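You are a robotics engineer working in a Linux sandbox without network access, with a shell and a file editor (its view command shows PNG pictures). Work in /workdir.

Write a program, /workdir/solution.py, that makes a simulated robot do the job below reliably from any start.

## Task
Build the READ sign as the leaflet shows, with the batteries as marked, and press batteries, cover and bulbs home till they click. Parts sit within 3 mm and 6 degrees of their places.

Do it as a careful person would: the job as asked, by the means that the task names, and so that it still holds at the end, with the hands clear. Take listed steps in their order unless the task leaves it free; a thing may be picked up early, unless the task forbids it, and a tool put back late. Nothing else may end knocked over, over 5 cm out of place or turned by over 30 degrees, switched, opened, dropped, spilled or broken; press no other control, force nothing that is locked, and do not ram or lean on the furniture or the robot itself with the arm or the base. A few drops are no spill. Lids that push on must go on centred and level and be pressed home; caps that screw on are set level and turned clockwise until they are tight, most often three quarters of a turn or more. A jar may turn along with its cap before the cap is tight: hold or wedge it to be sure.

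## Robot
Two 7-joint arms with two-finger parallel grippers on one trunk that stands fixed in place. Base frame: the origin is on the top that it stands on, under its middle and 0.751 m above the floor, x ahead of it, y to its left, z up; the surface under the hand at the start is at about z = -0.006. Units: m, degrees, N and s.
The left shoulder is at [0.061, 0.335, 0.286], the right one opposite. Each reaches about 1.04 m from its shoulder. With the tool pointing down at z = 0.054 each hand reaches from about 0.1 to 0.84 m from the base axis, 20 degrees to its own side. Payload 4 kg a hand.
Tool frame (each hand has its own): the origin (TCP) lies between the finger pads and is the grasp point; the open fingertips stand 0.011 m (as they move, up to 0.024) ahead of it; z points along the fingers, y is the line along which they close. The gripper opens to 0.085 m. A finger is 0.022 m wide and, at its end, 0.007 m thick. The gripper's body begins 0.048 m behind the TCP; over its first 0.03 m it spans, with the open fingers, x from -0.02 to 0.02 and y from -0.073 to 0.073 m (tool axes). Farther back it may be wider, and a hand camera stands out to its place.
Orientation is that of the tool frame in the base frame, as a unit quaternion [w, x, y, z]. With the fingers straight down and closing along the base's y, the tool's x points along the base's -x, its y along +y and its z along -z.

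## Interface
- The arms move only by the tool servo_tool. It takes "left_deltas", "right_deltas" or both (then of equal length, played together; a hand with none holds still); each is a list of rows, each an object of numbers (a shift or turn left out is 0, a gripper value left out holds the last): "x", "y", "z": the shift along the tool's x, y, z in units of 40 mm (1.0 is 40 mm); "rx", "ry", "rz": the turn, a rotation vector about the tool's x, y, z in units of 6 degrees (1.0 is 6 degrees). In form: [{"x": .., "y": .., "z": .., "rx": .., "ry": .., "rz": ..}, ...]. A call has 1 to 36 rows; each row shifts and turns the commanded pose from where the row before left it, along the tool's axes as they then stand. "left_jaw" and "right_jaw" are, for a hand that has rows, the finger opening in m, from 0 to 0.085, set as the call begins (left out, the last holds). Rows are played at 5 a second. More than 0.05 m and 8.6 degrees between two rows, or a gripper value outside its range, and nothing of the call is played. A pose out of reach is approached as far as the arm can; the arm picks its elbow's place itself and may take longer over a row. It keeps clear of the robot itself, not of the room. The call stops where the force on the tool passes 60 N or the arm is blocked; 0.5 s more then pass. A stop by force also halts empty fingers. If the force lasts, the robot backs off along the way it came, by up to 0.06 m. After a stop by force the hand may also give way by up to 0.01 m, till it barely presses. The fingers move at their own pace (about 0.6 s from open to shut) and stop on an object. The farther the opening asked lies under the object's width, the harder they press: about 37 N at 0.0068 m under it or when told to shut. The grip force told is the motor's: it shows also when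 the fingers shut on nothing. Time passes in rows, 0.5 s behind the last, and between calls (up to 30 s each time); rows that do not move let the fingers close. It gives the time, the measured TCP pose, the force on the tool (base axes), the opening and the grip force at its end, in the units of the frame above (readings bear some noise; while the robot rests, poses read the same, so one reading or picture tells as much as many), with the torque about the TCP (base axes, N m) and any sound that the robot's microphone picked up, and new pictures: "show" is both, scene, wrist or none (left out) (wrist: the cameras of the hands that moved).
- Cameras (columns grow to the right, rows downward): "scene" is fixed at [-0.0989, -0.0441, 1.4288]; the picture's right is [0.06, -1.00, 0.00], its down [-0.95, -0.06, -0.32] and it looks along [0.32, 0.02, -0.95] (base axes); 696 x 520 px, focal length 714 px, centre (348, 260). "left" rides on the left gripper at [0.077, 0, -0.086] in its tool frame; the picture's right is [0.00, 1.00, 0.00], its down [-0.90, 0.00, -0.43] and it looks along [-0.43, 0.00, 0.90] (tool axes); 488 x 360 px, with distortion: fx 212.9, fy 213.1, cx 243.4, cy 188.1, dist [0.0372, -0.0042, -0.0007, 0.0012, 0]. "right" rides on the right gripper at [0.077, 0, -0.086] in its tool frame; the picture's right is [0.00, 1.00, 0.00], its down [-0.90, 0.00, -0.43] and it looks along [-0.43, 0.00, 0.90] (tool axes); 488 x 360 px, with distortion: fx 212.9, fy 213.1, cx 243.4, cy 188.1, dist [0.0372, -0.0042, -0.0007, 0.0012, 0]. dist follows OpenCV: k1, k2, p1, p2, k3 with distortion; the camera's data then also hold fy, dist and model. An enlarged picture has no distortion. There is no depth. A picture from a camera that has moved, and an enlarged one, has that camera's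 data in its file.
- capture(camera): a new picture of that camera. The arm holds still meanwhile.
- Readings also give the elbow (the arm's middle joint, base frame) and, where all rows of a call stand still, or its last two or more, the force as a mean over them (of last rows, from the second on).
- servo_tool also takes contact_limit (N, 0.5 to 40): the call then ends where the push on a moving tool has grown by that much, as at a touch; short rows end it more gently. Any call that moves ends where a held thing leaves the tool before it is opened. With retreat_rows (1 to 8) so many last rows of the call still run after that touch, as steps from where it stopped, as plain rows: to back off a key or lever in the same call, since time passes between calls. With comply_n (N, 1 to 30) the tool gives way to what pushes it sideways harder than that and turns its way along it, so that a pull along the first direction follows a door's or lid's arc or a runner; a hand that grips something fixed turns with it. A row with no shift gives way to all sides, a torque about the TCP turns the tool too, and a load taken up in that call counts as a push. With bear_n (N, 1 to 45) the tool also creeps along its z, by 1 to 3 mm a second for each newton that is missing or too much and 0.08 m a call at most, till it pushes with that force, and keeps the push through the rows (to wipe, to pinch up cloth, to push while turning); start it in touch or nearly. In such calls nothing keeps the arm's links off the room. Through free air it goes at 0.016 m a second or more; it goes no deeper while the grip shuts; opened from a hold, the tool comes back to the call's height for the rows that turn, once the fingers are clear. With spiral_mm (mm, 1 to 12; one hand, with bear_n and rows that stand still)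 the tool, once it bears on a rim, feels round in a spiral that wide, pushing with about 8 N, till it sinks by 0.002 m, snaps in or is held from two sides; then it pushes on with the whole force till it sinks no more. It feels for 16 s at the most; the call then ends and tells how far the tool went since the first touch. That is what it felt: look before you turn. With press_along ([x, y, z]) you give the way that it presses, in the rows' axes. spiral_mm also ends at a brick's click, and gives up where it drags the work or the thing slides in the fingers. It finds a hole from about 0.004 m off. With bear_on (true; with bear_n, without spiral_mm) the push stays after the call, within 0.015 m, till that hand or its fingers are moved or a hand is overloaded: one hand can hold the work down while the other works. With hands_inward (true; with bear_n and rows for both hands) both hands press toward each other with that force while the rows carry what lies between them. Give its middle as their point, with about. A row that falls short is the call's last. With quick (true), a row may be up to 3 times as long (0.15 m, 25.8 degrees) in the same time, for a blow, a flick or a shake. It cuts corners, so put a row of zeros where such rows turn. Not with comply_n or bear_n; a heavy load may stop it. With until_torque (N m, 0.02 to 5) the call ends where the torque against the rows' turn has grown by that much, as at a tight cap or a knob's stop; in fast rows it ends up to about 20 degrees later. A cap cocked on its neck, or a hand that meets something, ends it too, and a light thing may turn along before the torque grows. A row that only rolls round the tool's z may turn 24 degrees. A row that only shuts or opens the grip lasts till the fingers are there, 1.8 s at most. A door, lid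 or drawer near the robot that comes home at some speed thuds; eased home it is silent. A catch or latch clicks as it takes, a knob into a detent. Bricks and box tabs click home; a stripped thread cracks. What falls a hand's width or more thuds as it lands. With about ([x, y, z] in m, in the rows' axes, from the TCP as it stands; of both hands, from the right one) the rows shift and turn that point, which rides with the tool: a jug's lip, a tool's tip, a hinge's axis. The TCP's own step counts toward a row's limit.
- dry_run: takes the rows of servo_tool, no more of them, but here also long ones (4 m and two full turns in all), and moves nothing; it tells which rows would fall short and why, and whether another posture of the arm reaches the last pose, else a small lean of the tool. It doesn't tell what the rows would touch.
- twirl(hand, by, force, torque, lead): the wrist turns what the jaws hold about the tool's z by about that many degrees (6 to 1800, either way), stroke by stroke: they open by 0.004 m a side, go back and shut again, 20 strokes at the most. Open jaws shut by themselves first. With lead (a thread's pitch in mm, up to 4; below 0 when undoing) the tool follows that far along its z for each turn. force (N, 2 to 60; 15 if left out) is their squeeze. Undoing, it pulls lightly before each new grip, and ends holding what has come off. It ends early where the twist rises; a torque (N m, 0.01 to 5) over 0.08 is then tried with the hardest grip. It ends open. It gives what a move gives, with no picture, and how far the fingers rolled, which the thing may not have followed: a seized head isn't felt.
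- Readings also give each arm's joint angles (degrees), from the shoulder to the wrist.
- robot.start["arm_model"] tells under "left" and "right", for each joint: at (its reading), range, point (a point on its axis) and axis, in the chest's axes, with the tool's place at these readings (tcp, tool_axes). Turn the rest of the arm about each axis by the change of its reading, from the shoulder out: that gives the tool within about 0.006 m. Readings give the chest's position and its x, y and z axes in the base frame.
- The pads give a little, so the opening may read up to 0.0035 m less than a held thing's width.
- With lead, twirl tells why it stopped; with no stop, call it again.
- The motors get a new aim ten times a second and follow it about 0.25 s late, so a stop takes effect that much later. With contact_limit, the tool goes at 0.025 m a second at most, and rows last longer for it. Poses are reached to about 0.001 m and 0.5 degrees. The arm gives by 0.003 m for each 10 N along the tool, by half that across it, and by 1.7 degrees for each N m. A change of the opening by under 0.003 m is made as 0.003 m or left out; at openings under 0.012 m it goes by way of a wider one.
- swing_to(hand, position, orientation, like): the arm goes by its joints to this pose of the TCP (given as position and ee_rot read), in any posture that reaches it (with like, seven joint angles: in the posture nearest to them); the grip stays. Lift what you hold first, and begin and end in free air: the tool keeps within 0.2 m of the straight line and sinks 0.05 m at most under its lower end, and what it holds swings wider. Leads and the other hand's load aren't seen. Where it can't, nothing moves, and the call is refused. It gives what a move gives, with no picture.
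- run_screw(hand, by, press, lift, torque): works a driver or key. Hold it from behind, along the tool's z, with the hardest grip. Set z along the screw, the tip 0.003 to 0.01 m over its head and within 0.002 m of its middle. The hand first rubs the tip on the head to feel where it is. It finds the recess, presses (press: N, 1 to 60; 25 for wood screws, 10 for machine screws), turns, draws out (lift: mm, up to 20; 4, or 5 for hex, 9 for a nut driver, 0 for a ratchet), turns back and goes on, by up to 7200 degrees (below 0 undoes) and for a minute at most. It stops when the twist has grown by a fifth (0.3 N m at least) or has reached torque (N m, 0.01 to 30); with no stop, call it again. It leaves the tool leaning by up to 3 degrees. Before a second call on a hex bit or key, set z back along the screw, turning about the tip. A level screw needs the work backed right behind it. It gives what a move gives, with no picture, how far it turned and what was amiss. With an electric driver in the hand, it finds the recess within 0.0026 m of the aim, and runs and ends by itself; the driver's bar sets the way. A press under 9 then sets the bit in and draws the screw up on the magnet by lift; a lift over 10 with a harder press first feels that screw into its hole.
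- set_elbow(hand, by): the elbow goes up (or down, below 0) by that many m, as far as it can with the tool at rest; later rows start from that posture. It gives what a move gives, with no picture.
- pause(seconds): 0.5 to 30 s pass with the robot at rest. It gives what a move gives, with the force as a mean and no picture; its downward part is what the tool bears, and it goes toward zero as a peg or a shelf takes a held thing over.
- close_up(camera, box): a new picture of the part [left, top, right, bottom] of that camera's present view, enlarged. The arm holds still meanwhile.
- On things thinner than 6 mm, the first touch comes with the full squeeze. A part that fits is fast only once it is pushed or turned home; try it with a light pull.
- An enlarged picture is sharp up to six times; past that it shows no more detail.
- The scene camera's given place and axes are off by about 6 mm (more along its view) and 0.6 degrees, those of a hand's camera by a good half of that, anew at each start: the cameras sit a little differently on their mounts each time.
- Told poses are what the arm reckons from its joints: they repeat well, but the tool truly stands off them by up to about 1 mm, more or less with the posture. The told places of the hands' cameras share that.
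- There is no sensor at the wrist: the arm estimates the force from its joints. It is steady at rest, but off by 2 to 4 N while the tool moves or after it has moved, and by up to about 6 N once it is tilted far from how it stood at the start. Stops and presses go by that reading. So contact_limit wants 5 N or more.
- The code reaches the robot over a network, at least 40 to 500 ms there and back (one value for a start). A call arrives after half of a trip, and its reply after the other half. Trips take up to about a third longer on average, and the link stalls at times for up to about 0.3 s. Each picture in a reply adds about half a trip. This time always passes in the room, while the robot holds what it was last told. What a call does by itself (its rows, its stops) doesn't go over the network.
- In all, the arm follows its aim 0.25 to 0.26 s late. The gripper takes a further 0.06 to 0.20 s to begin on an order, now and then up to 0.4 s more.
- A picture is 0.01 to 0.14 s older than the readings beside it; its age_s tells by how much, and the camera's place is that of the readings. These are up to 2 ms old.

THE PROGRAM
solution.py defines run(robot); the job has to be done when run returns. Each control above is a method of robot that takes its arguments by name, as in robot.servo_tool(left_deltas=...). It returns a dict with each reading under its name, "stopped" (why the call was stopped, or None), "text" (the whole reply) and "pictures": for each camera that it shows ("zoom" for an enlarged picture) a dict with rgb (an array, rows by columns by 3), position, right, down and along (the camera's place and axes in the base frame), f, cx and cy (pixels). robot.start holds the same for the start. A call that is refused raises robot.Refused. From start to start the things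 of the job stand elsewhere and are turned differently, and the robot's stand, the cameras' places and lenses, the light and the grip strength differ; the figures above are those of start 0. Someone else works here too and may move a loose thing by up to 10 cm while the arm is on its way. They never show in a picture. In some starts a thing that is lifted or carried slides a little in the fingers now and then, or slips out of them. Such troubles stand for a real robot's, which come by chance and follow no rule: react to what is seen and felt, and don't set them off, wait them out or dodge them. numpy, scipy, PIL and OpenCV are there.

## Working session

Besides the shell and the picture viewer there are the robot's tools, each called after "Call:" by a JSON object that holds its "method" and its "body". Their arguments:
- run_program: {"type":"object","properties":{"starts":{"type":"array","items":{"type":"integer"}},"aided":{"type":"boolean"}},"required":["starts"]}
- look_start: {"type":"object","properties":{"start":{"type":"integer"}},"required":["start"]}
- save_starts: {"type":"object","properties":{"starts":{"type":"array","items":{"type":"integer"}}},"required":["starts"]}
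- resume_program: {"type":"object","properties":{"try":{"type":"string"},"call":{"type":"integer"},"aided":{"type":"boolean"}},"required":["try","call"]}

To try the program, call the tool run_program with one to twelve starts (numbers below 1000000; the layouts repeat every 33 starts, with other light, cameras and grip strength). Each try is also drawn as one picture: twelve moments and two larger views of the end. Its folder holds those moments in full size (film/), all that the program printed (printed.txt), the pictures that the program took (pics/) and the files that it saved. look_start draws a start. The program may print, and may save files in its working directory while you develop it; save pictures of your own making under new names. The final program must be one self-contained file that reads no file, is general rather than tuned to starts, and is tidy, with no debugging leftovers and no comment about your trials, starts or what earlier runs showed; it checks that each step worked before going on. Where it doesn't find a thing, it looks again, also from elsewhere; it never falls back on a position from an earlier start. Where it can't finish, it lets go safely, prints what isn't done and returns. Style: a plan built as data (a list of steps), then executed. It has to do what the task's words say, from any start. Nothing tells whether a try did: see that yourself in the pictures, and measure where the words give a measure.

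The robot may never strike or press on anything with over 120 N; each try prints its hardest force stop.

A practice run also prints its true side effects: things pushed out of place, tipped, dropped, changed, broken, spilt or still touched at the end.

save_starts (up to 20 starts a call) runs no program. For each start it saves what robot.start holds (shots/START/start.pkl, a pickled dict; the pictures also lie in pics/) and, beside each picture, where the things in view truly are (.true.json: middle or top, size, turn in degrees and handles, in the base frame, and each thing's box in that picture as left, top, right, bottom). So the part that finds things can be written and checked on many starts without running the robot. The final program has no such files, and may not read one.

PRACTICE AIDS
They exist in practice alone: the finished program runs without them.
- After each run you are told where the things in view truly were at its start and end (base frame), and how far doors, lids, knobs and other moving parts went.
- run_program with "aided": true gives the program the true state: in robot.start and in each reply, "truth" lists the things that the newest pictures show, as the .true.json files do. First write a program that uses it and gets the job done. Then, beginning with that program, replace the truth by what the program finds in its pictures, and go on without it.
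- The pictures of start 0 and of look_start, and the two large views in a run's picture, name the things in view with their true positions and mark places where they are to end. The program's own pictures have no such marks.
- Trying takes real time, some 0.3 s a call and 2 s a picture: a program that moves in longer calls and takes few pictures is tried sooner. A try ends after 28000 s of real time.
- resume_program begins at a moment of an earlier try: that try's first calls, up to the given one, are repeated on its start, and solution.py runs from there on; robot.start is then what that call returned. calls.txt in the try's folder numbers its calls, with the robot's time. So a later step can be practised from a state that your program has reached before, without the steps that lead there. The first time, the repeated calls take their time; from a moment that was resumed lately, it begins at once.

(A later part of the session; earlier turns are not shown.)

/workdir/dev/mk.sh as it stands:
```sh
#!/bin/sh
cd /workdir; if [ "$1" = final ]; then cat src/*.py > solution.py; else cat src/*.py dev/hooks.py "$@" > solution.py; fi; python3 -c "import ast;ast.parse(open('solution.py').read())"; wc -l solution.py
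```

```bash
cd /workdir && cat src/50_rig.py
```

```text
# ---------------------------------------------------------------- moving and looking

SWIVELS = np.array([0.0, -18, 18, -36, 36, -55, 55])
SIGHT_LINE = turn(Y, -8) @ Z  # in the tool frame; the fingers are not in its way
PARKED = {"left": pose([0.27, 0.56, 0.3], turn(Z, -30) @ DOWN),
          "right": pose([0.27, -0.56, 0.3], turn(Z, 30) @ DOWN)}
MARGINS = (0.018, 0.01, 0.005)
NO_LOAD = np.zeros((0, 4))


class Setback(Exception):
    """A step did not work out this time."""


class Roadmap:
    """Ways between two postures of an arm, by stops beside the straight line and farther off."""
    START, GOAL = 0, 1
    DETOURS = combinations([0, -0.055, -0.12, 0.07], [0], [0, 0.035, 0.075, 0.12, 0.19]).T
    SCATTER = np.random.default_rng(0).normal([0, -8, 0, -15, 0, 5, 0], [30, 15, 10, 18, 25, 25, 25], (5, 40, 7))

    def __init__(self, arm, start, goal, body, solids, margin):
        self.arm, self.body, self.solids, self.margin = arm, body, solids, margin
        direct = np.linspace(start, goal, 5)
        tools = arm.forward(direct)[2]
        line = pose(np.linspace(*place_of(tools[[0, -1]]), len(direct)), axes_of(tools))
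        stops, reached = arm.follow(np.repeat(direct[:, None], len(self.DETOURS), 1),
                                    shifted(line[:, None], self.DETOURS), 8)
        stops = np.vstack([direct[1:-1], stops[reached], *(direct[:, None] + self.SCATTER)])
        stops = stops[(arm.slack(stops).min(1) > 3) & (self.room(stops)[0] > margin)]
        self.stops = np.vstack([start, goal, stops])
        self.tools = arm.forward(self.stops)[2]
        places = place_of(self.tools)
        self.lengths = (20 + np.abs(self.stops - self.stops[:, None]).max(-1)
                        + norm((places - places[:, None]) * [60, 60, 400]))
        self.passed = set()

    def room(self, joints):
        points, _, tools = self.arm.forward(joints)
        return np.minimum(clearance(moved_balls(tools, self.body), self.solids + self.arm.foot(), 0.025),
                          clearance(self.arm.link_balls(points), self.solids, 0.025)), place_of(tools)

    def passable(self, a, b):
        """Whether a leg keeps the margin, which narrows toward the two ends of the way."""
        if (a, b) not in self.passed:
            first, last = self.stops[[a, b]]
            room, track = self.room(np.linspace(first, last, int(np.abs(last - first).max() / 2) + 8))
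            needed = np.full(len(room), self.margin)
            if a == self.START:
                needed = np.minimum(needed, room[0] - 0.002 + 0.15 * norm(track - track[0]))
            if b == self.GOAL:
                needed = np.minimum(needed, max(room[-1] - 0.002, 0.002) + 0.15 * norm(track - track[-1]))
            if np.any(room < needed):
                self.block(a, b)
                return False
            self.passed.add((a, b))
        return True

    def block(self, a, b):
        """Rule a leg out, and trust its two stops a little less."""
        self.lengths[a, b] = np.inf
        self.lengths[:, [a, b]] += 6

    def next_stop(self, here):
        """The next stop on a short clear way to the goal; None if no such way turns up."""
        for _ in range(400 * self.passable(self.GOAL, self.GOAL)):
            _, onward = dijkstra(self.lengths.T, indices=self.GOAL, return_predecessors=True)
            way = [here]
            while onward[way[-1]] >= 0:
                way.append(onward[way[-1]])
            if way[-1] != self.GOAL:
                break
            if all(self.passable(a, b) for a, b in zip(way, way[1:])):
                return way[1]
        return None


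class Rig:
    """The robot's controls, in terms of poses in the base frame."""

    def __init__(self, robot):
        self.robot, self.state = robot, robot.start
        chest = pose(self.state["chest position"], rotation(rotation_vector(np.array(self.state["chest axes"]).T)))
        self.arms = {hand: Arm(self.state["arm_model"][hand], chest) for hand in HANDS}
        self.aim = {hand: self.tool(hand) for hand in HANDS}
        self.lens = {hand: self.state["pictures"][hand] for hand in HANDS}
        self.mount = {hand: inverse(self.tool(hand)) @ self.told_camera(self.lens[hand]) for hand in HANDS}
        self.mount_error = {hand: pose() for hand in HANDS}
        self.load = {hand: NO_LOAD for hand in HANDS}
        self.clicks = 0

    def tool(self, hand):
        axes = Rotation.from_quat(self.state[f"{hand}_ee_rot"], scalar_first=True).as_matrix()
        return pose(self.state[f"{hand}_position"], axes)

    def joints(self, hand):
        return np.array(self.state[f"{hand}_joint angles"])

    def jaw(self, hand):
        return self.state[f"{hand}_width"]

    def force(self, hand):
        return np.array(self.state[f"{hand}_ft_force"])

    def body(self, hand):
        return np.vstack([hand_balls(self.jaw(hand)), self.load[hand]])

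    def fingers(self, hand):
        return [solid.within(self.tool(hand)) for solid in finger_solids(self.jaw(hand))]

    def limb(self, hand):
        return self.arms[hand].solids(self.joints(hand)) + self.fingers(hand)

    def stand(self):
        return CAMERA_MAST + self.arms["left"].foot() + self.arms["right"].foot()

    # Short, straight moves.

    def servo(self, hand, rows, jaw=None, **options):
        if jaw is not None:
            options[f"{hand}_jaw"] = float(np.clip(jaw, 0, WIDEST_JAW))
        try:
            self.state = self.robot.servo_tool(**{f"{hand}_deltas": rows}, **options)
        except self.robot.Refused as refusal:
            raise Setback(f"a move was refused: {refusal}") from refusal
        self.clicks += any(sound in str(self.state.get("heard")) for sound in ("snap", "click"))
        if self.state["stopped"] or "bear_n" in options:
            self.aim[hand] = self.tool(hand)

    def glide(self, hand, target, step=0.02, **options):
        """Go straight to a pose; tells whether nothing stopped the hand."""
        change = inverse(self.aim[hand]) @ target
        shift, twist = place_of(change), rotation_vector(axes_of(change))
        count = int(np.clip(np.ceil(max(norm(shift) / step, norm(twist) / 5)), 1, 36))
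        rows = [dict(zip(("x", "y", "z", "rx", "ry", "rz"),
                         np.r_[shift @ rotation(twist * i / count) / 0.04 / count, twist / 6 / count].tolist()))
                for i in range(count)]
        self.servo(hand, rows, **options)
        distance, angle = gap(self.tool(hand), target)
        arrived = not self.state["stopped"] and distance < 0.004 and angle < 3
        self.aim[hand] = target if arrived else self.tool(hand)
        return arrived

    def steer(self, hand, targets, **options):
        """Go through poses close to each other, making up for what the hand was off by at the one before."""
        for target in targets:
            if not self.glide(hand, target @ inverse(self.tool(hand)) @ self.aim[hand], 0.0015, **options):
                return

    def hold(self, hand, rows=1, **options):
        self.servo(hand, [{"x": 0.0}] * rows, **options)

    def bear(self, hand, force, rows, **options):
        """Push straight down, however the hand leans."""
        self.hold(hand, rows, bear_n=force, press_along=(-Z @ axes_of(self.aim[hand])).tolist(), **options)

    # Long moves, by the joints.

    def best_postures(self, hand, targets, solids, near=None):
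        """For each target the best joint angles and their cost, which is infinite out of reach."""
        arm = self.arms[hand]
        joints, reached = arm.postures(targets, SWIVELS)
        slack = arm.slack(joints) / [15, 10, 15, 3, 15, 6, 10]
        room = clearance(arm.link_balls(arm.forward(joints)[0]),
                         solids + CAMERA_MAST + [BEHIND_MAST] + self.arms[OTHER[hand]].foot())
        cost = ((SWIVELS / 45) ** 2 + np.sum(ramp(slack, 3, 1) ** 2, -1) + ramp(room, 0.06, 0.02)
                + 2 * ramp(joints[..., 3], 100, 20) ** 2 + 4 * ramp(np.abs(joints[..., 0]), 90, 150))
        if near is not None:
            cost += np.abs(joints - near).max(-1) / 150
        cost[~reached | (slack.min(-1) < 1) | (room < 0.02) | (joints[..., 3] < 20)] = np.inf
        return joints[np.arange(len(targets)), cost.argmin(1)], cost.min(1)

    def swing(self, hand, target, joints):
        self.state = self.robot.swing_to(
            hand=hand, position=place_of(target).tolist(), like=joints.tolist(),
            orientation=Rotation.from_matrix(axes_of(target)).as_quat(scalar_first=True).tolist())
        arrived = not self.state["stopped"] and gap(self.tool(hand), target)[0] < 0.006
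        self.aim[hand] = target if arrived else self.tool(hand)
        if not arrived:
            raise Setback(f"the {hand} arm stopped on its way: {self.state['stopped']}")

    def travel(self, hand, target, joints, solids, margins=MARGINS):
        """Go round everything to a pose, with the first of the margins that leaves a way; tells whether one did."""
        other = OTHER[hand]
        around = (solids + CAMERA_MAST + self.arms[other].foot()
                  + [solid.grown(0.012) for solid in self.limb(other)])
        for margin in margins:
            roadmap = Roadmap(self.arms[hand], self.joints(hand), joints, self.body(hand), around, margin)
            here = roadmap.START
            while (stop := roadmap.next_stop(here)) is not None:
                try:
                    self.swing(hand, target if stop == roadmap.GOAL else roadmap.tools[stop], roadmap.stops[stop])
                    here = stop
                except self.robot.Refused:
                    roadmap.block(here, stop)
                if here == roadmap.GOAL:
                    return True
        return False

    def go(self, hand, target, solids):
        joints, cost = self.best_postures(hand, target[None], solids, self.joints(hand))
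        if np.isinf(cost[0]) or not self.travel(hand, target, joints[0], solids):
            raise Setback(f"no clear way for the {hand} arm")

    def withdraw(self, hand, solids):
        """Back out of close quarters, along the straight line that has most room."""
        tool = self.aim[hand]
        ways = unit(np.vstack([Z, Z - tool[:3, 2], -tool[:3, 2], Z + circle(0.5, 8)]))
        lines = shifted(tool, ways[:, None] * np.arange(0, 0.101, 0.005)[:, None])
        room = clearance(moved_balls(lines, self.body(hand)), solids + self.stand() + self.limb(OTHER[hand]), 0.02)
        shrinking = np.maximum.accumulate(np.maximum.accumulate(room, 1) - room, 1)
        merit = room - 10 * shrinking - 0.05 * norm(place_of(lines) - place_of(tool))
        merit[3:] -= 0.004
        target = lines[np.unravel_index(merit.argmax(), merit.shape)]
        if gap(tool, target)[0] > 0.001:
            self.glide(hand, target, 0.008, contact_limit=30)

    def park(self, hand, solids):
        if gap(self.tool(hand), PARKED[hand])[0] > 0.01:
            self.go(hand, PARKED[hand], solids)

    # The hands' cameras.

    @staticmethod
    def told_camera(picture):
        axes = np.array([picture["right"], picture["down"], picture["along"]]).T
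        return pose(picture["position"], rotation(rotation_vector(axes)))

    def eye(self, hand):
        return place_of(self.tool(hand) @ self.mount[hand])

    def lens_pixels(self, hand, tools, points):
        local = apply(inverse(tools @ self.mount[hand] @ self.mount_error[hand]), points)
        lens = self.lens[hand]
        return lens["f"] * local[..., :2] / np.maximum(local[..., 2:], 1e-3) + [lens["cx"], lens["cy"]]

    def picture(self, hand, points):
        """An enlarged picture that takes in the points."""
        whole = np.array(self.lens[hand]["rgb"].shape[1::-1])
        pixels = self.lens_pixels(hand, self.tool(hand), points).clip(0, whole)
        half = whole / 2 * np.clip((np.ptp(pixels, axis=0) / whole).max(), 1 / 6, 0.98)
        middle = np.clip((pixels.min(0) + pixels.max(0)) / 2, half, whole - half)
        shot = self.robot.close_up(camera=hand, box=np.r_[middle - half, middle + half].tolist())["pictures"]["zoom"]
        return View(hand, np.float32(shot["rgb"] / 255), shot["f"],
                    np.array([shot["cx"], shot["cy"]]) - 0.5, self.told_camera(shot) @ self.mount_error[hand],
                    self.fingers(hand) + self.limb(OTHER[hand]) + self.stand())

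    def in_frame(self, hand, tools, points):
        """Which points would show in the upper part of the picture, where the fingers hide nothing."""
        height, width = self.lens[hand]["rgb"].shape[:2]
        pixels = self.lens_pixels(hand, tools, points)
        return np.all((pixels > 0) & (pixels < [width, 0.58 * height]), -1)

    def viewpoints(self, hand, points, eyes, cost, solids):
        """Tool poses and postures that put the camera at one of the eyes, the best first."""
        rolls = turn(SIGHT_LINE, np.arange(0, 360, 30))
        axes = shortest_turn(DOWN @ SIGHT_LINE, points.mean(0) - eyes)[:, None] @ DOWN @ rolls
        tools = pose(eyes[:, None] - axes @ place_of(self.mount[hand]), axes).reshape(-1, 4, 4)
        cost = np.repeat(cost, len(rolls)) + 6 * (1 - self.in_frame(hand, tools, points).mean(1))
        order = np.argsort(cost, kind="stable")
        for batch in np.split(order, range(360, len(order), 360)):
            batch = batch[clearance(moved_balls(tools[batch], self.body(hand)), solids + self.stand(), 0.04) > 0.032]
            if len(batch):
                joints, strain = self.best_postures(hand, tools[batch], solids, self.joints(hand))
                total = cost[batch] + strain
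                for i in np.argsort(total)[:min(9, np.isfinite(total).sum()):4]:
                    yield tools[batch[i]], joints[i]

    def look_from(self, hand, points, eyes, cost, solids):
        """Bring the camera to the best of the eyes that it can get to, facing the points; tells whether it did."""
        other = OTHER[hand]
        is_busy = len(self.load[other]) > 0
        for tool, joints in itertools.islice(self.viewpoints(hand, points, eyes, cost,
                                                             solids + is_busy * self.limb(other)), 9):
            if self.travel(hand, tool, joints, solids, MARGINS[:1]):
                return True
            if not is_busy:
                self.park(other, solids)
            if self.travel(hand, tool, joints, solids, MARGINS[is_busy:2]):
                return True
        return False

    def look(self, hand, points, toward, distance, solids, unlike=()):
        """Bring the camera to see the points from about this direction and distance, and from none of those."""
        eyes = eyes_round(points.mean(0), [distance, 1.35 * distance])
        offsets = eyes - points.mean(0)
        seen = in_sight(eyes[:, None], points, solids + self.stand()).mean(1)
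        cost = (angle_between(offsets, toward) / 15) ** 2 + 5 * (norm(offsets) / distance - 1) + 8 * (1 - seen)
        for direction in unlike:
            cost += 25 * ramp(angle_between(offsets, direction), 45, 10) ** 2
        return self.look_from(hand, points, eyes, cost, solids)


def eyes_round(point, distances):
    """Places on domes over a point."""
    directions = [turn(Z, np.arange(count) * 360 / count) @ turn(Y, lean) @ Z
                  for lean, count in ((0, 1), (13, 6), (26, 12), (39, 16), (52, 20), (65, 24))]
    return point + np.vstack([distance * np.vstack(directions) for distance in distances])
```

```bash
cd /workdir && cat src/70_bench.py src/75_lookout.py
```

```text
# ---------------------------------------------------------------- what is known of the bench

@dataclass(eq=False)
class Part:
    kind: Kind
    pose: np.ndarray = None  # None while it is carried or its place is unknown
    seat: Seat = None
    is_carried: bool = False
    last_place: np.ndarray = None  # where to look for it first while it is lost
    failed_grips: list = field(default_factory=list)

    @property
    def is_lost(self):
        return self.pose is None and not self.is_carried

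    @property
    def is_loose(self):
        return self.pose is not None and self.seat is None

    def lose(self, place):
        self.pose, self.seat, self.is_carried, self.last_place = None, None, False, place


class Bench:
    """The furniture, the sign and the parts, as last seen."""
    POOR, FAIR, GOOD = 0.3, 0.5, 0.85

    def __init__(self, sign, stand):
        self.frame, self.sign, self.stand = sign, sign, stand
        self.parts = sorted((Part(seat.kind) for step in PLAN for seat in step), key=lambda part: -part.kind.radius)

    def home(self, seat):
        return self.sign @ seat.pose

    def height_in(self, seat, part):
        """How far a part has yet to go down in a seat; infinite if it is not in it."""
        home = self.home(seat)
        offset = place_of(part.pose) - place_of(home)
        is_in = (norm(offset[:2]) < 0.003 and -0.0025 < offset[2] < part.kind.engaged
                 and gap(part.kind.nearest_alike(part.pose, home), home)[1] < part.kind.askew)
        return offset[2] if is_in else np.inf

    def move_sign(self, sign):
        self.sign = sign
        for part in self.parts:
            if part.seat:
                part.pose = self.home(part.seat)

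    def placed(self, without=None):
        return [part for part in self.parts if part.pose is not None and part is not without]

    def solids(self, without=None):
        return ([solid.within(self.frame) for solid in FURNITURE] + [solid.within(self.sign) for solid in SIGN_SOLIDS]
                + self.part_solids(without))

    def part_solids(self, without=None):
        return [solid.within(part.pose) for part in self.placed(without) for solid in part.kind.solids]

    def is_free(self, point, without):
        """Whether the middle of a part can be here."""
        bulk = ([solid.within(self.frame) for solid in [*FLOORS, BULB_RACK, *SHELF, CLOTH.grown(-0.015)]]
                + [BASE.within(self.sign)] + [solid.grown(-0.005) for solid in self.stand] + self.part_solids(without))
        return WORK_AREA.within(self.frame).distance(point) < 0 and all(solid.distance(point) > 0.002 for solid in bulk)

    def settled(self, kind, frame):
        """A measured pose, made level where it nearly is, and lifted out of the ground."""
        axes = axes_of(frame)
        upward = max(np.vstack([axes.T, -axes.T]), key=lambda axis: axis[2])
        if norm(upward - Z) * norm(np.cross(kind.points @ axes.T, unit(np.cross(upward, Z)))).max() < 0.002:
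            axes = shortest_turn(upward, Z) @ axes
        if kind.is_round:
            axes = turn(Z, heading(axes[:, 2])) @ turn(Y, angle_between(axes[:, 2], Z))
        points = apply(inverse(self.frame) @ pose(place_of(frame), axes), kind.points)
        sunk = max(-floor.distance(points).min() for floor in FLOORS)
        return pose(place_of(frame) + np.clip(sunk, 0, 0.002) * Z, axes)

    def patches(self, part, views, centre):
        """Patches from up to three places, from the views that show most of the part's colours here."""
        screens, chosen = self.solids(part), {}
        patches = {view: Patch(view, part.kind, centre, screens) for view in views if view.shows(view.project(centre))}
        for view in sorted(patches, key=lambda view: -patches[view].coloured.sum() * patches[view].share_seen ** 2):
            if all(gap(view.camera, other.camera)[0] > 0.03 for other in chosen):
                chosen[view] = patches[view]
        return list(chosen.values())[:3]

    def candidates(self, part, views, centre):
        """Poses of a part near a place, with their matches: as it last lay, as it can rest, or any other way."""
        kind, patches = part.kind, self.patches(part, views, centre)
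        if len(patches) < 2 or sum(patch.coloured.sum() for patch in patches) < 1500:
            return []
        found = search_poses(patches, centre, resting_orientations(kind))
        if part.pose is not None:
            found.append(climb(patches, part.pose, (0.1, 0.05, 0.025)))
        frame, score = max(found, key=lambda pair: pair[1])
        if score > 0.4 and (score < self.GOOD or kind.is_round):
            found += search_poses(patches, place_of(frame), all_orientations(kind))
        return distinct(kind, [(frame, score) for frame, score in found
                               if score > self.FAIR and self.is_free(place_of(frame), part)], 4, 15)

    def measure(self, part, views):
        """Take a part's exact pose from close views of where it last was; tells whether they show it."""
        found = self.candidates(part, views, place_of(part.pose))
        starts = [frame for frame, score in found if score > found[0][1] - 0.08]
        if part.kind is COVER:  # its silhouette hardly tells which way up it is
            starts = [frame @ pose(axes=turn(Y, roll)) for frame in [*starts[:1], part.pose]
                      for roll in range(0, 360, 30)]
        fits = [fit_part(views, part.kind, frame, self.solids(part)) for frame in starts]
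        fits = [fit_part(views, part.kind, frame, self.solids(part))
                for frame, _ in distinct(part.kind, [(fit.pose, fit.support) for fit in fits], 3, 3)]
        best = max(fits, key=lambda fit: fit.support, default=None)
        if best is None or best.share < 0.55:
            return False
        part.pose = self.settled(part.kind, best.pose)
        return True

    def review(self, views):
        """Count those loose parts as lost that these views should show and don't."""
        for part in self.parts:
            if part.is_loose:
                centre = place_of(part.pose)
                near = [view for view in views if norm(place_of(view.camera) - centre) < view.focus / 650]
                patches = [patch for patch in self.patches(part, near, centre) if patch.share_seen > 0.6]
                if patches and match(patches, part.pose) < self.POOR:
                    part.lose(centre)

    def discover(self, views):
        """Look for the lost parts in these views."""
        for part in self.parts:
            if not part.is_lost:
                continue
            known = [(SIGN_COLOURS, self.sign)] + [(other.kind.pieces, other.pose) for other in self.placed()]
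            tried, found, best = [], None, 0
            for centre in crossings(views, part.kind, known):
                if (best < self.GOOD and self.is_free(centre, part)
                        and all(norm(centre - other) > 0.4 * part.kind.radius for other in tried)):
                    tried.append(centre)
                    for frame, score in self.candidates(part, views, centre):
                        if score > best:
                            found, best = frame, score
            part.pose = found

    def track_sign(self, views):
        """Follow the sign's base, which is loose; tells whether these views show it about where it was."""
        from_base = inverse(np.array([view.camera for view in views]))
        change, hits, wanted = fit_outlines(
            [(view, DECK_MARKS, self.part_solids() + view.screens) for view in views],
            lambda x: shifted(from_base @ slid(self.sign, x), x[3:].reshape(-1, 3)),
            np.array(SLIDE_SPREAD + CAMERA_SPREAD * len(views)), (0.006, 0.003, 0.0015, 0.001))
        if hits.sum() < max(0.6 * wanted.sum(), 60):
            return False
        self.move_sign(slid(self.sign, change))
        return True


# ---------------------------------------------------------------- looking round

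class Lookout:
    """Keeps what is known of the bench true, with the hands' cameras."""
    SIDES = np.array([[-0.4, 0.6, 1], [-0.4, -0.6, 1], [0.6, 0, 1]])
    # Rounds of rows over the bench: the x looked at, the camera's lean along x, and the ys.
    ROUNDS = [[(0.02, -0.45, np.linspace(-0.42, 0.45, 7)), (0.02, 0.15, np.linspace(0.52, -0.49, 8))],
              [(0.22, -1.3, np.linspace(-0.6, 0.6, 9)), (-0.2, 0.4, np.linspace(0.6, -0.6, 9))]]

    def __init__(self, rig):
        """Find the sign, and with its help how the cameras sit on their mounts."""
        self.rig, self.bench = rig, Bench(find_sign(rig), rig.stand())
        found = [pair for hand in HANDS for pair in calibration_views(rig, hand, self.bench.sign, self.unsure_space())]
        sign, rig.mount_error = solve_mounts(found, self.bench.sign)
        self.bench = Bench(sign, rig.stand())

    def unsure_space(self):
        """What to keep out of while some part may be anywhere."""
        return self.bench.solids() + [WORK_AREA.within(self.bench.frame)]

    def face(self, points, toward, distance, solids, unlike=()):
        """Bring the nearer hand's camera, or else the other's, to see the points; tells which, if any."""
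        hands = HANDS if points[:, 1].mean() > 0 else HANDS[::-1]
        return next((hand for hand in hands if self.rig.look(hand, points, toward, distance, solids, unlike)), None)

    def views_round(self, points, distance, solids, areas):
        """Pictures of each area, from three sides of the points."""
        views, directions = [], []
        for toward in self.SIDES:
            if hand := self.face(points, toward, distance, solids, directions):
                directions.append(self.rig.eye(hand) - points.mean(0))
                views += [self.rig.picture(hand, area) for area in areas]
        return [views[i::len(areas)] for i in range(len(areas))]

    def survey(self, rows):
        frame, views = self.bench.frame, []
        for x, lean, ys in rows:
            for y in ys:
                points = apply(frame, combinations([x - 0.2, x, x + 0.2], [y - 0.1, y + 0.1], [0.04]).T)
                if hand := self.face(points, Z + lean * X, 0.33, self.unsure_space()):
                    views += [self.rig.picture(hand, apply(frame, combinations(xs, [y - 0.18, y + 0.18], [0]).T))
                              for xs in ([x - 0.26, x + 0.08], [x - 0.08, x + 0.28])]
        self.bench.review(views)
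        self.bench.discover(views)

    def search_nearby(self):
        """Look for each newly lost part round the place where it last was."""
        for part in self.bench.parts * 2:
            if part.is_lost and part.last_place is not None:
                area = part.last_place * [1, 1, 0] + circle(0.11 + part.kind.radius, 8)
                part.last_place = None
                views, = self.views_round(area + 0.04 * Z, 0.31, self.unsure_space(), [area])
                self.bench.review(views)
                self.bench.discover(views)

    def search(self, kinds):
        """Look further and further, till no part of these kinds is lost."""
        self.search_nearby()
        for rows in self.ROUNDS:
            if any(part.is_lost and part.kind in kinds for part in self.bench.parts):
                self.survey(rows)

    def inspect(self, part):
        """Measure a part and its neighbours from close by."""
        bench, centre, radius = self.bench, place_of(part.pose), part.kind.radius
        top = apply(part.pose, part.kind.points)[:, 2].max()
        points = np.r_[centre[:2], max(centre[2] + 0.015, top - 0.03)] + circle(radius, 6)
        close, wide = self.views_round(points, 0.2, bench.solids(),
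                                       [centre + sphere(radius + 0.035, 30), centre + circle(0.2, 8)])
        if len(close) < 2:
            raise Setback(f"no view of the {part.kind.name}")
        bench.track_sign(wide)
        for other in bench.placed(part):
            if other.is_loose and clearance(moved_balls(other.pose, other.kind.balls),
                                            [solid.within(part.pose) for solid in part.kind.solids]) < 0.025:
                bench.measure(other, close)
        found = bench.measure(part, close)
        bench.review(wide)
        if not found:
            part.lose(centre)
        if any(other.is_lost and other.last_place is not None for other in bench.parts):
            raise Setback(f"the {part.kind.name} or something near it has moved")

    def confirm(self, hand, part):
        """A last glance before the fingers go down: is everything still where it was?"""
        centre = place_of(part.pose)
        close = self.rig.picture(hand, centre + sphere(part.kind.radius + 0.02, 30))
        patch = Patch(close, part.kind, centre, self.bench.solids(part))
        fit = fit_part([close], part.kind, part.pose, self.bench.solids(part))
        aside = norm(np.cross(place_of(fit.pose) - centre, unit(centre - place_of(close.camera))))
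        if fit.wanted.sum() > 20 and (fit.share < 0.5 or aside > 0.003) and match([patch], part.pose) < 0.7:
            raise Setback(f"the {part.kind.name} is no longer where it was")
        self.bench.review([self.rig.picture(hand, centre + circle(0.2, 8))])
        if any(other.is_lost and other.last_place is not None for other in self.bench.parts):
            raise Setback(f"something near the {part.kind.name} has moved")

    def watch(self, holder, points, unlike):
        """Bring the free hand's camera to see the points crosswise to these directions; tells whether it did."""
        rig, centre = self.rig, points.mean(0)
        eyes = eyes_round(centre, [0.22, 0.29, 0.38])
        seen = in_sight(eyes[:, None], points, self.bench.solids() + rig.limb(holder) + rig.stand()).mean(1)
        offsets = eyes - centre
        cost = (12 * (1 - seen) + 8 * norm(offsets) + ((angle_between(offsets, Z) - 50) / 20) ** 2
                + 7 * np.max(unit(offsets) @ unit(np.array(unlike)).T, 1).clip(0) ** 4)
        wake = [solid.within(pose(height * Z)) for solid in rig.limb(holder) for height in (-0.025, 0.025)]
        return rig.look_from(OTHER[holder], points, eyes, cost, self.bench.solids() + wake)

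    def locate_held(self, kind, move):
        """Measure how a part sits in the fingers above its seat, and where the sign is."""
        rig, bench, hand = self.rig, self.bench, move.hand
        expected = rig.tool(hand) @ inverse(move.grip.in_part)
        points = apply(expected, kind.points)
        low = points[points[:, 2] < points[:, 2].min() + 0.015]
        areas = [np.vstack([points + 0.012 * way for way in (X, Y, Z, -X, -Y, -Z)]),
                 np.r_[points.mean(0)[:2], bench.sign[2, 3] + DECK] + circle(0.095, 8)]
        stations, directions = [], [rig.eye(hand) - low.mean(0)]
        while len(stations) < 2 and self.watch(hand, low[::1 + len(low) // 24], directions):
            directions.append(rig.eye(OTHER[hand]) - low.mean(0))
            stations.append([rig.picture(OTHER[hand], area) for area in areas])
        close, wide = zip([rig.picture(hand, area) for area in areas], *stations)
        fit, sign = fit_held(close, wide, kind, rig.tool(hand), expected, bench.sign, bench.part_solids())
        if fit.share < 0.5:
            raise Setback(f"cannot make out the {kind.name} in the fingers")
        bench.move_sign(sign)
        move.grip.in_part = inverse(kind.nearest_alike(fit.pose, expected)) @ rig.tool(hand)
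```

```bash
cd /workdir && cat src/80_planner.py src/48_plan.py src/46_parts.py
```

```text
# ---------------------------------------------------------------- choosing grips

RELEASE = 0.005  # how much wider than a part the fingers open to let go of it
ABOVE = 0.04  # from this height the hand comes straight down on its goal
# Room between the open pads and the part, how far the closing pads turn the part, and the cost.
STRAIGHT_GRIPS = [(0.012, 0, 0), (0.008, 0, 0.7), (0.004, 0, 2)]
TURNING_GRIPS = [(0.008 + 0.0009 * abs(twist), twist, abs(twist) / 2) for twist in (-12, 12, -24, 24, -36, 36)]


@dataclass
class Grip:
    """A way to take hold of a part, or a stack of such ways."""
    tool: np.ndarray  # the tool's pose as the fingers close
    in_part: np.ndarray  # the same once they hold the part, in its frame
    width: float
    opening: float

    def __getitem__(self, index):
        return Grip(*(values[index] for values in vars(self).values()))


@dataclass
class Move:
    """Which hand takes a part how, and the pose that it takes it to."""
    hand: str
    grip: Grip
    goal: np.ndarray
    cost: float


def lean_of(tools):
    return angle_between(tools[..., :3, 2], -Z)


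def grips_on(part):
    """Many ways to take hold of a part as it lies, and their costs."""
    styles = np.array(STRAIGHT_GRIPS if part.kind.is_round else STRAIGHT_GRIPS + TURNING_GRIPS)
    style, pitch, flip, aside, depth = combinations(
        range(len(styles)), range(-80, 81, 10), [0, 180],
        [0, -0.0035, 0.0035, -0.0065, 0.0065], [0.0035, 0.005, 0.0075, 0.0095, 0.016])
    spare, twist, cost = styles[style.astype(int)].T
    cost = cost + (aside / 0.0035) ** 2 + (0.007 / depth) ** 2
    found = []
    for pinch in part.kind.pinches:
        centre, across = at(part.pose, pinch.centre), axes_of(part.pose) @ pinch.across
        if abs(across[2]) > 0.72:
            continue
        down = unit(across[2] * across - Z)
        axes = np.stack([np.cross(across, down), across, down], -1) @ turn(Y, pitch) @ turn(Z, flip)
        about_centre = pose(axes=axes) @ pose(np.c_[aside, 0 * aside, depth - fingertip(pinch.width)])
        tools = pose(centre, turn(Z, twist)) @ about_centre
        found.append((tools, inverse(part.pose) @ shifted(about_centre, centre), np.full(len(cost), pinch.width),
                      np.minimum(pinch.width + spare, WIDEST_JAW),
                      cost + pinch.cost + (lean_of(tools) / 40) ** 2 + (across[2] / 0.25) ** 2))
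    *columns, cost = (np.concatenate(column) for column in zip(*found))
    grips = Grip(*columns)
    for tool in part.failed_grips:
        distance, angle = gap(tool, grips.tool)
        cost += 4 * ramp(distance, 0.03, 0.005) * ramp(angle, 45, 10)
    return grips, cost


def way_out(tools):
    """Poses on the way from a grip: straight up a little, then back along the fingers."""
    return [tools] + [shifted(tools, 0.015 * Z) @ pose(-back * Z) for back in (0, 0.016, 0.033, 0.05)]


def crowding(tools, jaws, solids):
    """A cost for how near the hand comes to things; infinite where it would touch them."""
    cost, jaws = np.zeros(len(tools)), np.broadcast_to(jaws, len(tools))
    for jaw in np.unique(jaws):
        for balls, least, ample in ((gripper_balls(jaw), 0.003, 0.014), (finger_balls(jaw), 0.0008, 0.004)):
            rows = (jaws == jaw) & np.isfinite(cost)
            room = clearances(moved_balls(tools[rows], balls), solids, ample)
            cost[rows] += np.where(room.min(1) < least, np.inf, norm(ramp(room, ample, least) ** 2))
    return cost


def worst_crowding(stages):
    """The greatest crowding of each row over stages of (tools, jaws, solids)."""
    cost = np.zeros(len(stages[0][0]))
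    for tools, jaws, solids in stages:
        rows = np.isfinite(cost)
        cost[rows] = np.maximum(cost[rows], crowding(tools[rows], np.broadcast_to(jaws, len(cost))[rows], solids))
    return cost


def cheapest_first(cost, size):
    """The indices of the finite costs, in batches."""
    order = np.argsort(cost, kind="stable")[:np.isfinite(cost).sum()]
    return (order[start:start + size] for start in range(0, len(order), size))


class Planner:
    """Finds grips that suit both the place where a part lies and the place where it is to go."""
    EASY = 13  # the cost up to which a move is not worth improving on

    def __init__(self, rig, bench):
        self.rig, self.bench = rig, bench

    def with_reach(self, cost, stages, hands=HANDS):
        """The costs (hand, row) with the strain of the arm's worst posture over stages of tool poses."""
        strain, rows = np.zeros((len(hands), len(cost))), np.isfinite(cost)
        if rows.any():
            strain[:, rows] = [np.max([self.rig.best_postures(hand, tools[rows], self.bench.solids())[1]
                                       for tools in stages], 0) for hand in hands]
        shoulders = np.array([[self.rig.arms[hand].shoulder] for hand in hands])
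        return cost + strain + 2 * norm(place_of(stages[0]) - shoulders) ** 2

    def picking_cost(self, part, grips):
        others = self.bench.solids(part) + self.rig.stand()
        everything = others + [solid.within(part.pose) for solid in part.kind.solids]
        way = way_out(grips.tool)
        cost = worst_crowding([stage for tools in way
                               for stage in ((tools, grips.width, others), (tools, grips.opening, everything))])
        for width in np.unique(grips.width):
            rows = (grips.width == width) & np.isfinite(cost)
            room = [clearance(moved_balls(grips.in_part[rows], hand_balls(width)), part.kind.solids, 0.001)]
            room += [clearance(moved_balls(tools[rows] @ inverse(grips.in_part[rows]), part.kind.balls), others, 0.001)
                     for tools in way[2:]]
            cost[rows] += np.where(np.min(room, 0) < -0.001, np.inf, 0)
        return self.with_reach(cost, [way[0], way[-1]])

    def placing_cost(self, part, tools, widths, hands=HANDS):
        others = self.bench.solids(part) + self.rig.stand()
        way = [shifted(tools, height * Z) for height in np.linspace(0, ABOVE, 3)]
        cost = worst_crowding([(tools, widths, others)] + [(stage, widths + RELEASE, others) for stage in way])
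        return self.with_reach(cost, [way[0], way[-1]], hands)

    @staticmethod
    def leaning_cost(goals, in_part):
        """The cost (grip, goal) of how far the hand leans at the goal."""
        lean = np.degrees(np.arccos(np.clip(-in_part[..., :3, 2] @ goals[:, 2, :3].T, -1, 1)))
        return np.where(lean < 82, (lean / 30) ** 2, np.inf)

    def move(self, part, goals, goal_cost):
        """A good way to take a part to one of the goals; None if there is none."""
        grips, cost = grips_on(part)
        at_goal = np.concatenate([(self.leaning_cost(goals, some) + goal_cost).min(1)
                                  for some in np.array_split(grips.in_part, 20)])
        best, least, patience = None, np.inf, 8
        for batch in cheapest_first(cost + at_goal, 600):
            if patience <= 0 or cost[batch[0]] + at_goal[batch[0]] > least - 1:
                break
            patience -= best is not None
            some = grips[batch]
            so_far = ((cost[batch] + self.picking_cost(part, some))[..., None]
                      + self.leaning_cost(goals, some.in_part) + goal_cost)
            for pairs in itertools.islice(cheapest_first(so_far.min(0).ravel(), 300), 4):
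                i, j = np.unravel_index(pairs, so_far.shape[1:])
                if so_far[:, i, j].min() > least - 0.5:
                    break
                total = so_far[:, i, j] + self.placing_cost(part, goals[j] @ some.in_part[i], some.width[i])
                if total.min() < least:
                    hand, pair = np.unravel_index(total.argmin(), total.shape)
                    least = total.min()
                    best = Move(HANDS[hand], some[i[pair]], goals[j[pair]], least)
        return best

    def move_aside(self, part, seat=None):
        """A move to a free spot, if it can be to one from where the part goes straight into this seat."""
        goals, cost = self.spare_goals(part, place_of(part.pose))
        moves, lying = [], part.pose
        while len(moves) < (6 if seat else 1) and (move := self.move(part, goals, cost)):
            moves.append(move)
            if seat:
                part.pose = self.bench.settled(part.kind, move.goal)
                onward = self.move(part, *self.seat_goals(seat))
                part.pose = lying
                move.cost += onward.cost if onward else 100
                if onward and onward.cost < self.EASY:
                    break
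                cost = cost + [10 * (gap(part.kind.nearest_alike(goal, move.goal), move.goal)[1] < 40)
                               for goal in goals]
        return min(moves, key=lambda move: move.cost, default=None)

    def goal_for(self, part, move, goals, goal_cost, leeway=0.0):
        """The best goal for a part that is held already and may be let go this much too high; or None."""
        tools = goals @ move.grip.in_part
        cost = (goal_cost + self.leaning_cost(goals, move.grip.in_part) + gap(move.goal, goals)[1] / 15
                + self.placing_cost(part, shifted(tools, leeway * Z), move.grip.width, [move.hand])[0])
        return goals[cost.argmin()] if np.isfinite(cost.min()) else None

    def seat_goals(self, seat):
        """The poses in which a part fills a seat, and their costs."""
        return self.bench.home(seat) @ pose(axes=turn(Z, seat.kind.spins)), np.zeros(len(seat.kind.spins))

    def spare_goals(self, part, near):
        """Poses in which a part can lie on a free spot of the mat or the table, and their costs."""
        kind, frame = part.kind, self.bench.frame
        things = self.bench.solids(part)[len(FLOORS):] + self.rig.stand()
        spots = combinations(np.arange(-0.2, 0.17, 0.015), np.arange(-0.42, 0.43, 0.02), [0]).T
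        headroom = clearance(moved_balls(frame @ pose(spots), np.array([[0, 0, 0.1, 0]])), things, 0.11)
        spot_cost = norm(apply(frame, spots) - near) / 0.1 + 12 * ramp(headroom, 0.11, 0.03) ** 2
        goals, costs = [], []
        for (rest, unhandy), yaw in itertools.product(kind.rests, turn(Z, ALL_ROUND[::2])):
            points = kind.points @ (yaw @ rest).T
            low, high = (spots + points.min(0))[:, :2], (spots + points.max(0))[:, :2]
            on_mat = np.all((low > MAT_LOW + 0.005) & (high < MAT_HIGH - 0.005), 1)
            beside = np.any((high < MAT_LOW - 0.02) | (low > MAT_HIGH + 0.02), 1)
            poses = frame @ pose(spots + (TABLE * beside - points[:, 2].min())[:, None] * Z, yaw @ rest)
            room = clearance(moved_balls(poses, kind.balls[::3]), things, 0.04)
            cost = np.where((on_mat | beside) & (room > 0.01), spot_cost + 8 * ramp(room, 0.04, 0.01) ** 2, np.inf)
            goals.extend(poses[cost.argmin()] @ pose(axes=turn(Z, kind.spins)))
            costs.extend([cost.min() + unhandy] * len(kind.spins))
        return np.array(goals), np.array(costs)

    def press(self, part):
        """The hand and the tool pose that put the shut fingertips on top of a part."""
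        top = place_of(part.pose) + (part.kind.points @ part.pose[2, :3]).max() * Z
        yaw, lean, roll = combinations(ALL_ROUND, [0, -12, 12], [0, 90])
        axes = axes_of(self.bench.sign) @ turn(Z, yaw) @ turn(Y, lean) @ DOWN @ turn(Z, roll)
        tools = pose(top, axes) @ pose(-fingertip(0) * Z)
        cost = self.placing_cost(part, tools, 0.0) + np.abs(lean) / 3
        if np.isinf(cost.min()):
            raise Setback(f"no room to press the {part.kind.name}")
        hand, best = np.unravel_index(cost.argmin(), cost.shape)
        return HANDS[hand], tools[best]


# ---------------------------------------------------------------- the plan

@dataclass(eq=False)
class Seat:
    """Where a part of this kind belongs, in the sign's frame."""
    kind: Kind
    pose: np.ndarray


def battery_seats():
    """The labels have both plus poles toward the last letter."""
    return [Seat(BATTERY, pose(cradle + 0.007 * Z, turn(X, 90))) for cradle in CRADLES]


def letter_seats(letters):
    return [Seat(LETTERS[letter], pose(slot + 0.035 * Z, turn(Z, -90) @ turn(X, 90)))
            for letter, slot in zip("READ", SLOTS) if letter in letters]


def bulb_seats(*colours):
    return [Seat(BULBS[colour], pose(socket + 0.014 * Z))
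            for colour, socket in zip(np.repeat(list(BULBS), 2), SOCKETS) if colour in colours]


# The leaflet's steps; within a step the order is free.
PLAN = [battery_seats(),
        [Seat(COVER, pose([0.05, 0, DECK + 0.01]))],
        letter_seats("RE"),
        letter_seats("AD"),
        bulb_seats("pink", "yellow"),
        bulb_seats("teal", "purple")]


# ---------------------------------------------------------------- the parts

@dataclass
class Pinch:
    """A place where a part can be held between the pads, in the part's frame."""
    centre: np.ndarray
    across: np.ndarray
    width: float
    cost: float = 0.0


@dataclass(eq=False)
class Kind:
    """A kind of part."""
    name: str
    pieces: list  # what it looks like
    solids: list  # what room it takes
    pinches: list
    spins: np.ndarray  # turns about its z that change nothing
    rests: list  # its axes in the ways it can lie, each with how unhandy that way is
    entry: float  # how deep it goes into its seat
    engaged: float  # this near to home, the seat guides it
    askew: float  # by this much it may seem turned in its seat
    clicks: bool

    def __post_init__(self):
        self.colours = list(dict.fromkeys(piece.colour for piece in self.pieces if piece.colour))
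        self.points = np.vstack([piece.points for piece in self.pieces])
        self.radius = norm(self.points).max()
        self.is_round = len(self.spins) > 2
        balls = balls_in(self.points.min(0), self.points.max(0), 0.005)
        self.balls = balls[clearances(balls, self.solids) < -0.004]

    def nearest_alike(self, frame, near):
        """Of the poses that look like this one, the one turned least from another."""
        if self.is_round:
            return pose(place_of(frame), shortest_turn(near[:3, 2], frame[:3, 2]) @ axes_of(near))
        return min(frame @ pose(axes=turn(Z, self.spins)), key=lambda alike: gap(alike, near)[1])


ALL_ROUND = np.arange(0, 360, 15.0)


def battery_kind():
    """Origin in its middle, z toward the plus pole."""
    return Kind("battery",
                [Piece.turned([(6.9, 23.55), (6.9, 10.8)], "red"), Piece.turned([(6.9, 10.8), (6.9, -24.95)], "green")],
                [Cylinder.box([-0.007, -0.007, -0.025], [0.007, 0.007, 0.025])],
                [Pinch(ORIGIN, Z, 0.05, 1.0)]
                + [Pinch(z * Z, turn(Z, spin) @ Y, 0.014, 60 * abs(z))
                   for z in (0, -0.016, 0.016) for spin in ALL_ROUND[:12]],
                ALL_ROUND, [(turn(Y, 90), 0)], entry=0.011, engaged=0.0082, askew=8, clicks=True)


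def cover_kind():
    """Origin in its middle, y along it, open toward -z."""
    half = np.array([0.0145, 0.0645, 0.01])
    inside = half - [0.003, 0.003, 0]

    def crease(size, a, b, faces):
        return Crease(size * (a + b - np.cross(a, b)), size * (a + b + np.cross(a, b)), faces)

    creases = ([crease(half, a, b, (a, b)) for a, b in itertools.combinations([X, Y, Z, -X, -Y, -Z], 2) if a @ b == 0]
               + [crease(inside, -Z, side, (-Z,)) for side in (X, Y, -X, -Y)])
    return Kind("cover", [replace(Piece.box(-half, half, "dark"), creases=creases)], [Solid.box(-half, half)],
                [Pinch(y * Y, across, 2 * half @ across, cost + 30 * abs(y))
                 for y in (0, -0.022, 0.022, -0.045, 0.045) for across, cost in ((X, 0), (Z, 1))],
                np.array([0, 180]), [(np.eye(3), 0), (turn(X, 90), 14), (turn(Y, 90), 28), (turn(Y, 180), 28)],
                entry=0.011, engaged=0.006, askew=7, clicks=True)


def bulb_kind(colour):
    """Origin in the middle of the globe, z away from the stem."""
    return Kind(f"{colour} bulb",
                [Piece.turned([(0, 12.1), (3.5, 11.8), (8, 9.5), (11.2, 5), (12, 0), (11.2, -5), (8, -10)], colour),
                 Piece.turned([(8, -10), (7.5, -13)], colour),
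                 Piece.turned([(5.9, -13), (5.9, -24.5), (4.3, -26)], None)],
                [Solid(pose(), ORIGIN, 0.012), Cylinder.box([-0.007, -0.007, -0.026], [0.007, 0.007, 0])],
                [Pinch(ORIGIN, turn(Z, spin) @ turn(X, skew) @ Y, 0.024, (skew / 40) ** 2)
                 for skew in (0, -13, 13, -26, 26) for spin in ALL_ROUND[:12]],
                ALL_ROUND, [(turn(Y, 75), 0), (np.eye(3), np.inf)],
                entry=0.012, engaged=0.007, askew=45, clicks=True)


def bar(left, right, bottom, top):
    return [(left, bottom), (right, bottom), (right, top), (left, top)]


def bowl(centre, outer, inner, count):
    """The right half of an oval ring, as so many convex strokes."""
    arcs = [(turn(Z, np.linspace(i, i + 1, 6) * 180 / count - 90) @ X)[:, :2] for i in range(count)]
    return [centre + np.vstack([arc * outer, arc[[0, -1]] * inner]) for arc in arcs]


def letter_kind(letter, colour, strokes, widest=None):
    """Origin in its middle, x to the right, y up, z out of its face; the back is bare wood.

    Strokes are in mm from the middle of its foot; widest is a height where its flanks are parallel.
    """
    def in_frame(corners):
        return np.c_[np.array(corners) - [0, 47], np.zeros(len(corners))] / 1000

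    face, top = 0.009 * Z, np.array([-0.001, 0.035, 0])
    flats = [in_frame(stroke) for stroke in [bar(-32, 32, 0, 14), *strokes]]
    body, foot, sole = np.vstack(flats[1:]), in_frame(bar(-32, 32, 1.2, 14)), in_frame([(-30.8, 0), (30.8, 0)])
    left, right = body[:, 0].min(), body[:, 0].max()
    spots = [top, *in_frame([(-22, 10), (22, 10)]), *(flat.mean(0) for flat in flats[1:])]
    pinches = [Pinch(spot, Z, 0.018, 30 * norm(spot - top)) for spot in spots] + [Pinch(-0.037 * Y, X, 0.064, 3)]
    if widest:
        pinches.append(Pinch(in_frame([(500 * (left + right), widest)])[0], X, right - left, 2))
    return Kind(f"letter {letter}",
                [Piece(np.vstack([foot + face, foot - face, sole + 0.87 * face, sole - 0.87 * face]), colour)]
                + [Piece(np.vstack([flat + face, flat - face]), colour) for flat in flats[1:]]
                + [Piece(flat - face, None, back_only=True) for flat in flats[1:]],
                [Solid.box(flat.min(0) - face, flat.max(0) + face) for flat in (flats[0], body)],
                pinches, np.array([0]),
                [(turn(X, 90), 0), (np.eye(3), 14), (turn(X, 180), 14)]
                + [(turn(X, 90) @ turn(Z, roll), np.inf) for roll in (90, 180, 270)],
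                entry=0.012, engaged=0.007, askew=5, clicks=False)


BATTERY, COVER = battery_kind(), cover_kind()
BULBS = {colour: bulb_kind(colour) for colour in ("pink", "yellow", "teal", "purple")}
LETTERS = {
    "R": letter_kind("R", "pink", [bar(-31, -14, 14, 94), bar(-14, 4, 78.7, 94), bar(-14, 4, 44, 59.3),
                                   *bowl((4, 69), 25, (8, 9.7), 4), [(-3.8, 44), (14.4, 47), (31, 14), (11.7, 14)]], 69),
    "E": letter_kind("E", "yellow", [bar(-29, -14, 14, 94), bar(-14, 26.8, 77, 94), bar(-14, 19, 46, 62),
                                     bar(-14, 26.8, 14, 31)], 85),
    "A": letter_kind("A", "teal", [[(-31, 14), (-14, 14), (6.2, 94), (-10, 94)],
                                   [(31, 14), (14, 14), (-6.2, 94), (10, 94)], bar(-11, 11, 28.8, 44.1)]),
    "D": letter_kind("D", "purple", [bar(-31, -14, 14, 94), bar(-14, -6, 77, 94), bar(-14, -6, 14, 31),
                                     *bowl((-6, 54), (37, 40), (20.3, 23.3), 6)], 54)}
```

```bash
cd /workdir && dev/mk.sh && cat dev/hooks.py
```

```text
2123 solution.py

# ---- development only
import pickle, time, traceback, io, builtins
np.set_printoptions(precision=1, suppress=True, linewidth=200)
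_LOG = open('log.txt', 'w'); _SNAP = open('snaps.pkl', 'wb'); _S = dict(n=0, pics=0, t=0, truth=[], snaps=0, depth=0, b=None, sb=[]); _RGB = {}
def log(*a): builtins.print(*a, file=_LOG, flush=True)
def print(*a):
    log('PRINT', *a)
    if str(a[0]).startswith('Setback'): _S['sb'].append('#%d %s' % (_S['n'], a[0][17:80]))
    else: builtins.print(*a)
class Spy:
    def __init__(s, robot):
        s._r = robot; s.start = robot.start; s.Refused = robot.Refused; s.keys = set(robot.start) | {'truth'}
    def __getattr__(s, name):
        f = getattr(s._r, name)
        def call(**k):
            try: r = f(**k)
            except s._r.Refused as e:
                log('      REFUSED', name, k.get('hand'), e); raise
            _S['n'] += 1; _S['t'] = r.get('time_s', _S['t'])
            if r.get('truth'): _S['truth'] = r['truth']; _S.setdefault('truths', {})[_S['pics']] = r['truth']
            if name != 'close_up':
                h = k.get('hand') or ('left' if 'left_deltas' in k else 'right')
                o = {a: (round(b, 4) if isinstance(b, float) else b) for a, b in k.items() if a in ('contact_limit', 'bear_n', 'spiral_mm', 'comply_n', h + '_jaw')}
                ex = {a: b for a, b in r.items() if a not in s.keys and 'joints allow' not in a and 'mean force' not in a}
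                log('      #%d %s %s t%.0f' % (_S['n'], name[:5], h[0], r['time_s']), np.array(r[h + '_position']) * 1e3, np.int32(r[h + '_joint angles']) if name == 'swing_to' else 'F%s' % r[h + '_ft_force'], 'w%.1f' % (r[h + '_width'] * 1e3), o or '', 'STOP ' + r['stopped'] if r['stopped'] else '', ex or '')
            return r
        return call
class _P(pickle.Pickler):
    def persistent_id(s, o):
        if isinstance(o, Kind): return ('kind', o.name)
        if isinstance(o, Seat): return ('seat', [x for st in PLAN for x in st].index(o))
        if isinstance(o, Spy): return ('none', 0)
        if isinstance(o, np.ndarray) and o.ndim == 3 and o.size > 100000: return ('blank', o.shape)
        if isinstance(o, type) and globals().get(o.__name__) is o and o.__module__ == View.__module__: return ('class', o.__name__)
    def reducer_override(s, o):
        if isinstance(o, View):
            import copyreg
            return copyreg._reconstructor, (View, object, None), dict(o.__dict__, rgb=None, masks={})
        return NotImplemented
def _show(o):
    if isinstance(o, Part): return '<%s %s>' % (o.kind.name, 'None' if o.pose is None else '%s z%s' % (place_of(o.pose) * 1e3, np.int32([angle_between(o.pose[:3, 2], Z), heading(o.pose[:3, 2])])))
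    if isinstance(o, Seat): return 'seat%d' % [x for st in PLAN for x in st].index(o)
    if isinstance(o, Move): return '<%s lean %d/%d w%.0f+%.0f tip%s c%.1f>' % (o.hand, lean_of(o.grip.tool), lean_of(o.goal @ o.grip.in_part), o.grip.width * 1e3, (o.grip.opening - o.grip.width) * 1e3, 1e3 * at(o.grip.in_part, fingertip(o.grip.width) * Z), getattr(o, 'cost', 0))
    if isinstance(o, Fit): return '<fit %s/%s>' % (o.hits, o.wanted)
    if isinstance(o, Kind): return o.name
    if isinstance(o, (float, np.floating)): return '%.4f' % o
    if isinstance(o, (str, bool, np.bool_, int)) or o is None: return str(o)
    return '.'
def _wrap(cls, name, snap=False):
    if not hasattr(cls, name): return
    f = getattr(cls, name)
    def g(self, *a, **k):
        tag = ''
        if snap:
            buf = io.BytesIO(); _P(buf).dump((name, self, a, k)); pickle.dump(buf.getvalue(), _SNAP); _SNAP.flush(); tag = 'S%d' % _S['snaps']; _S['snaps'] += 1
        head = ' ' * _S['depth'] + name + ' ' + tag; t = time.process_time()
        if not snap: log(head, *map(_show, a))
        before = {p: p.is_lost for p in self.parts} if cls is Bench else {}
        sign = getattr(self, 'sign', None)
        _S['depth'] += 1
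        try: r = f(self, *a, **k)
        finally: _S['depth'] -= 1
        if snap or r is not None and _show(r) != '.':
            log(head, *(map(_show, a) if snap else []), '->', _show(r), *[_show(p) for p in before if before[p] != p.is_lost], '%.0fs' % (time.process_time() - t),
                *(['sign', 1e3 * place_of(inverse(sign) @ self.sign), '%.2f' % heading((inverse(sign) @ self.sign)[:3, 0])] if sign is not None and sign is not self.sign else []))
        return r
    setattr(cls, name, g)
for _n in 'fill make_way pick let_go lay_down line_up insert press lower finish'.split(): _wrap(Builder, _n)
for _n in 'survey inspect confirm check_seated refind_sign'.split(): _wrap(Lookout, _n)
for _n in 'measure review discover track_sign still_there sits_home'.split(): _wrap(Bench, _n, True)
for _n in 'move goal_for press'.split(): _wrap(Planner, _n, True)
_picture = Rig.picture
def _pic(self, hand, points):
    v = _picture(self, hand, points); v.number = _S['pics']; _S['pics'] += 1; return v
Rig.picture = _pic
_fit_held = fit_held
def fit_held(*a):
    buf = io.BytesIO(); _P(buf).dump(('fit_held', None, a, {})); pickle.dump(buf.getvalue(), _SNAP); _SNAP.flush(); _S['snaps'] += 1
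    t = time.process_time(); fit, sign = _fit_held(*a); kind, tool, expected, old = a[2:6]; T = kind.nearest_alike(fit.pose, expected)
    log('    fit_held S%d' % (_S['snaps'] - 1), kind.name, _show(fit), 'in tool', (place_of(T) - place_of(expected)) @ axes_of(tool) * 1e3, rotation_vector(axes_of(T) @ axes_of(expected).T) @ axes_of(tool), 'sign', 1e3 * place_of(inverse(old) @ sign)[:2], '%.2f' % heading((inverse(old) @ sign)[:3, 0]), '%.0fs' % (time.process_time() - t))
    return fit, sign
_run = run
def run(robot):
    t = time.time()
    try: _run(Spy(robot))
    except Exception: log(traceback.format_exc()); builtins.print(traceback.format_exc()[-500:])
    pickle.dump(_S.get('truths'), open('truths.pkl', 'wb'))
    builtins.print('real %.0f s, cpu %.0f s, %d setbacks' % (time.time() - t, time.process_time(), len(_S['sb'])), *_S['sb'][:5], sep=' | ')
```

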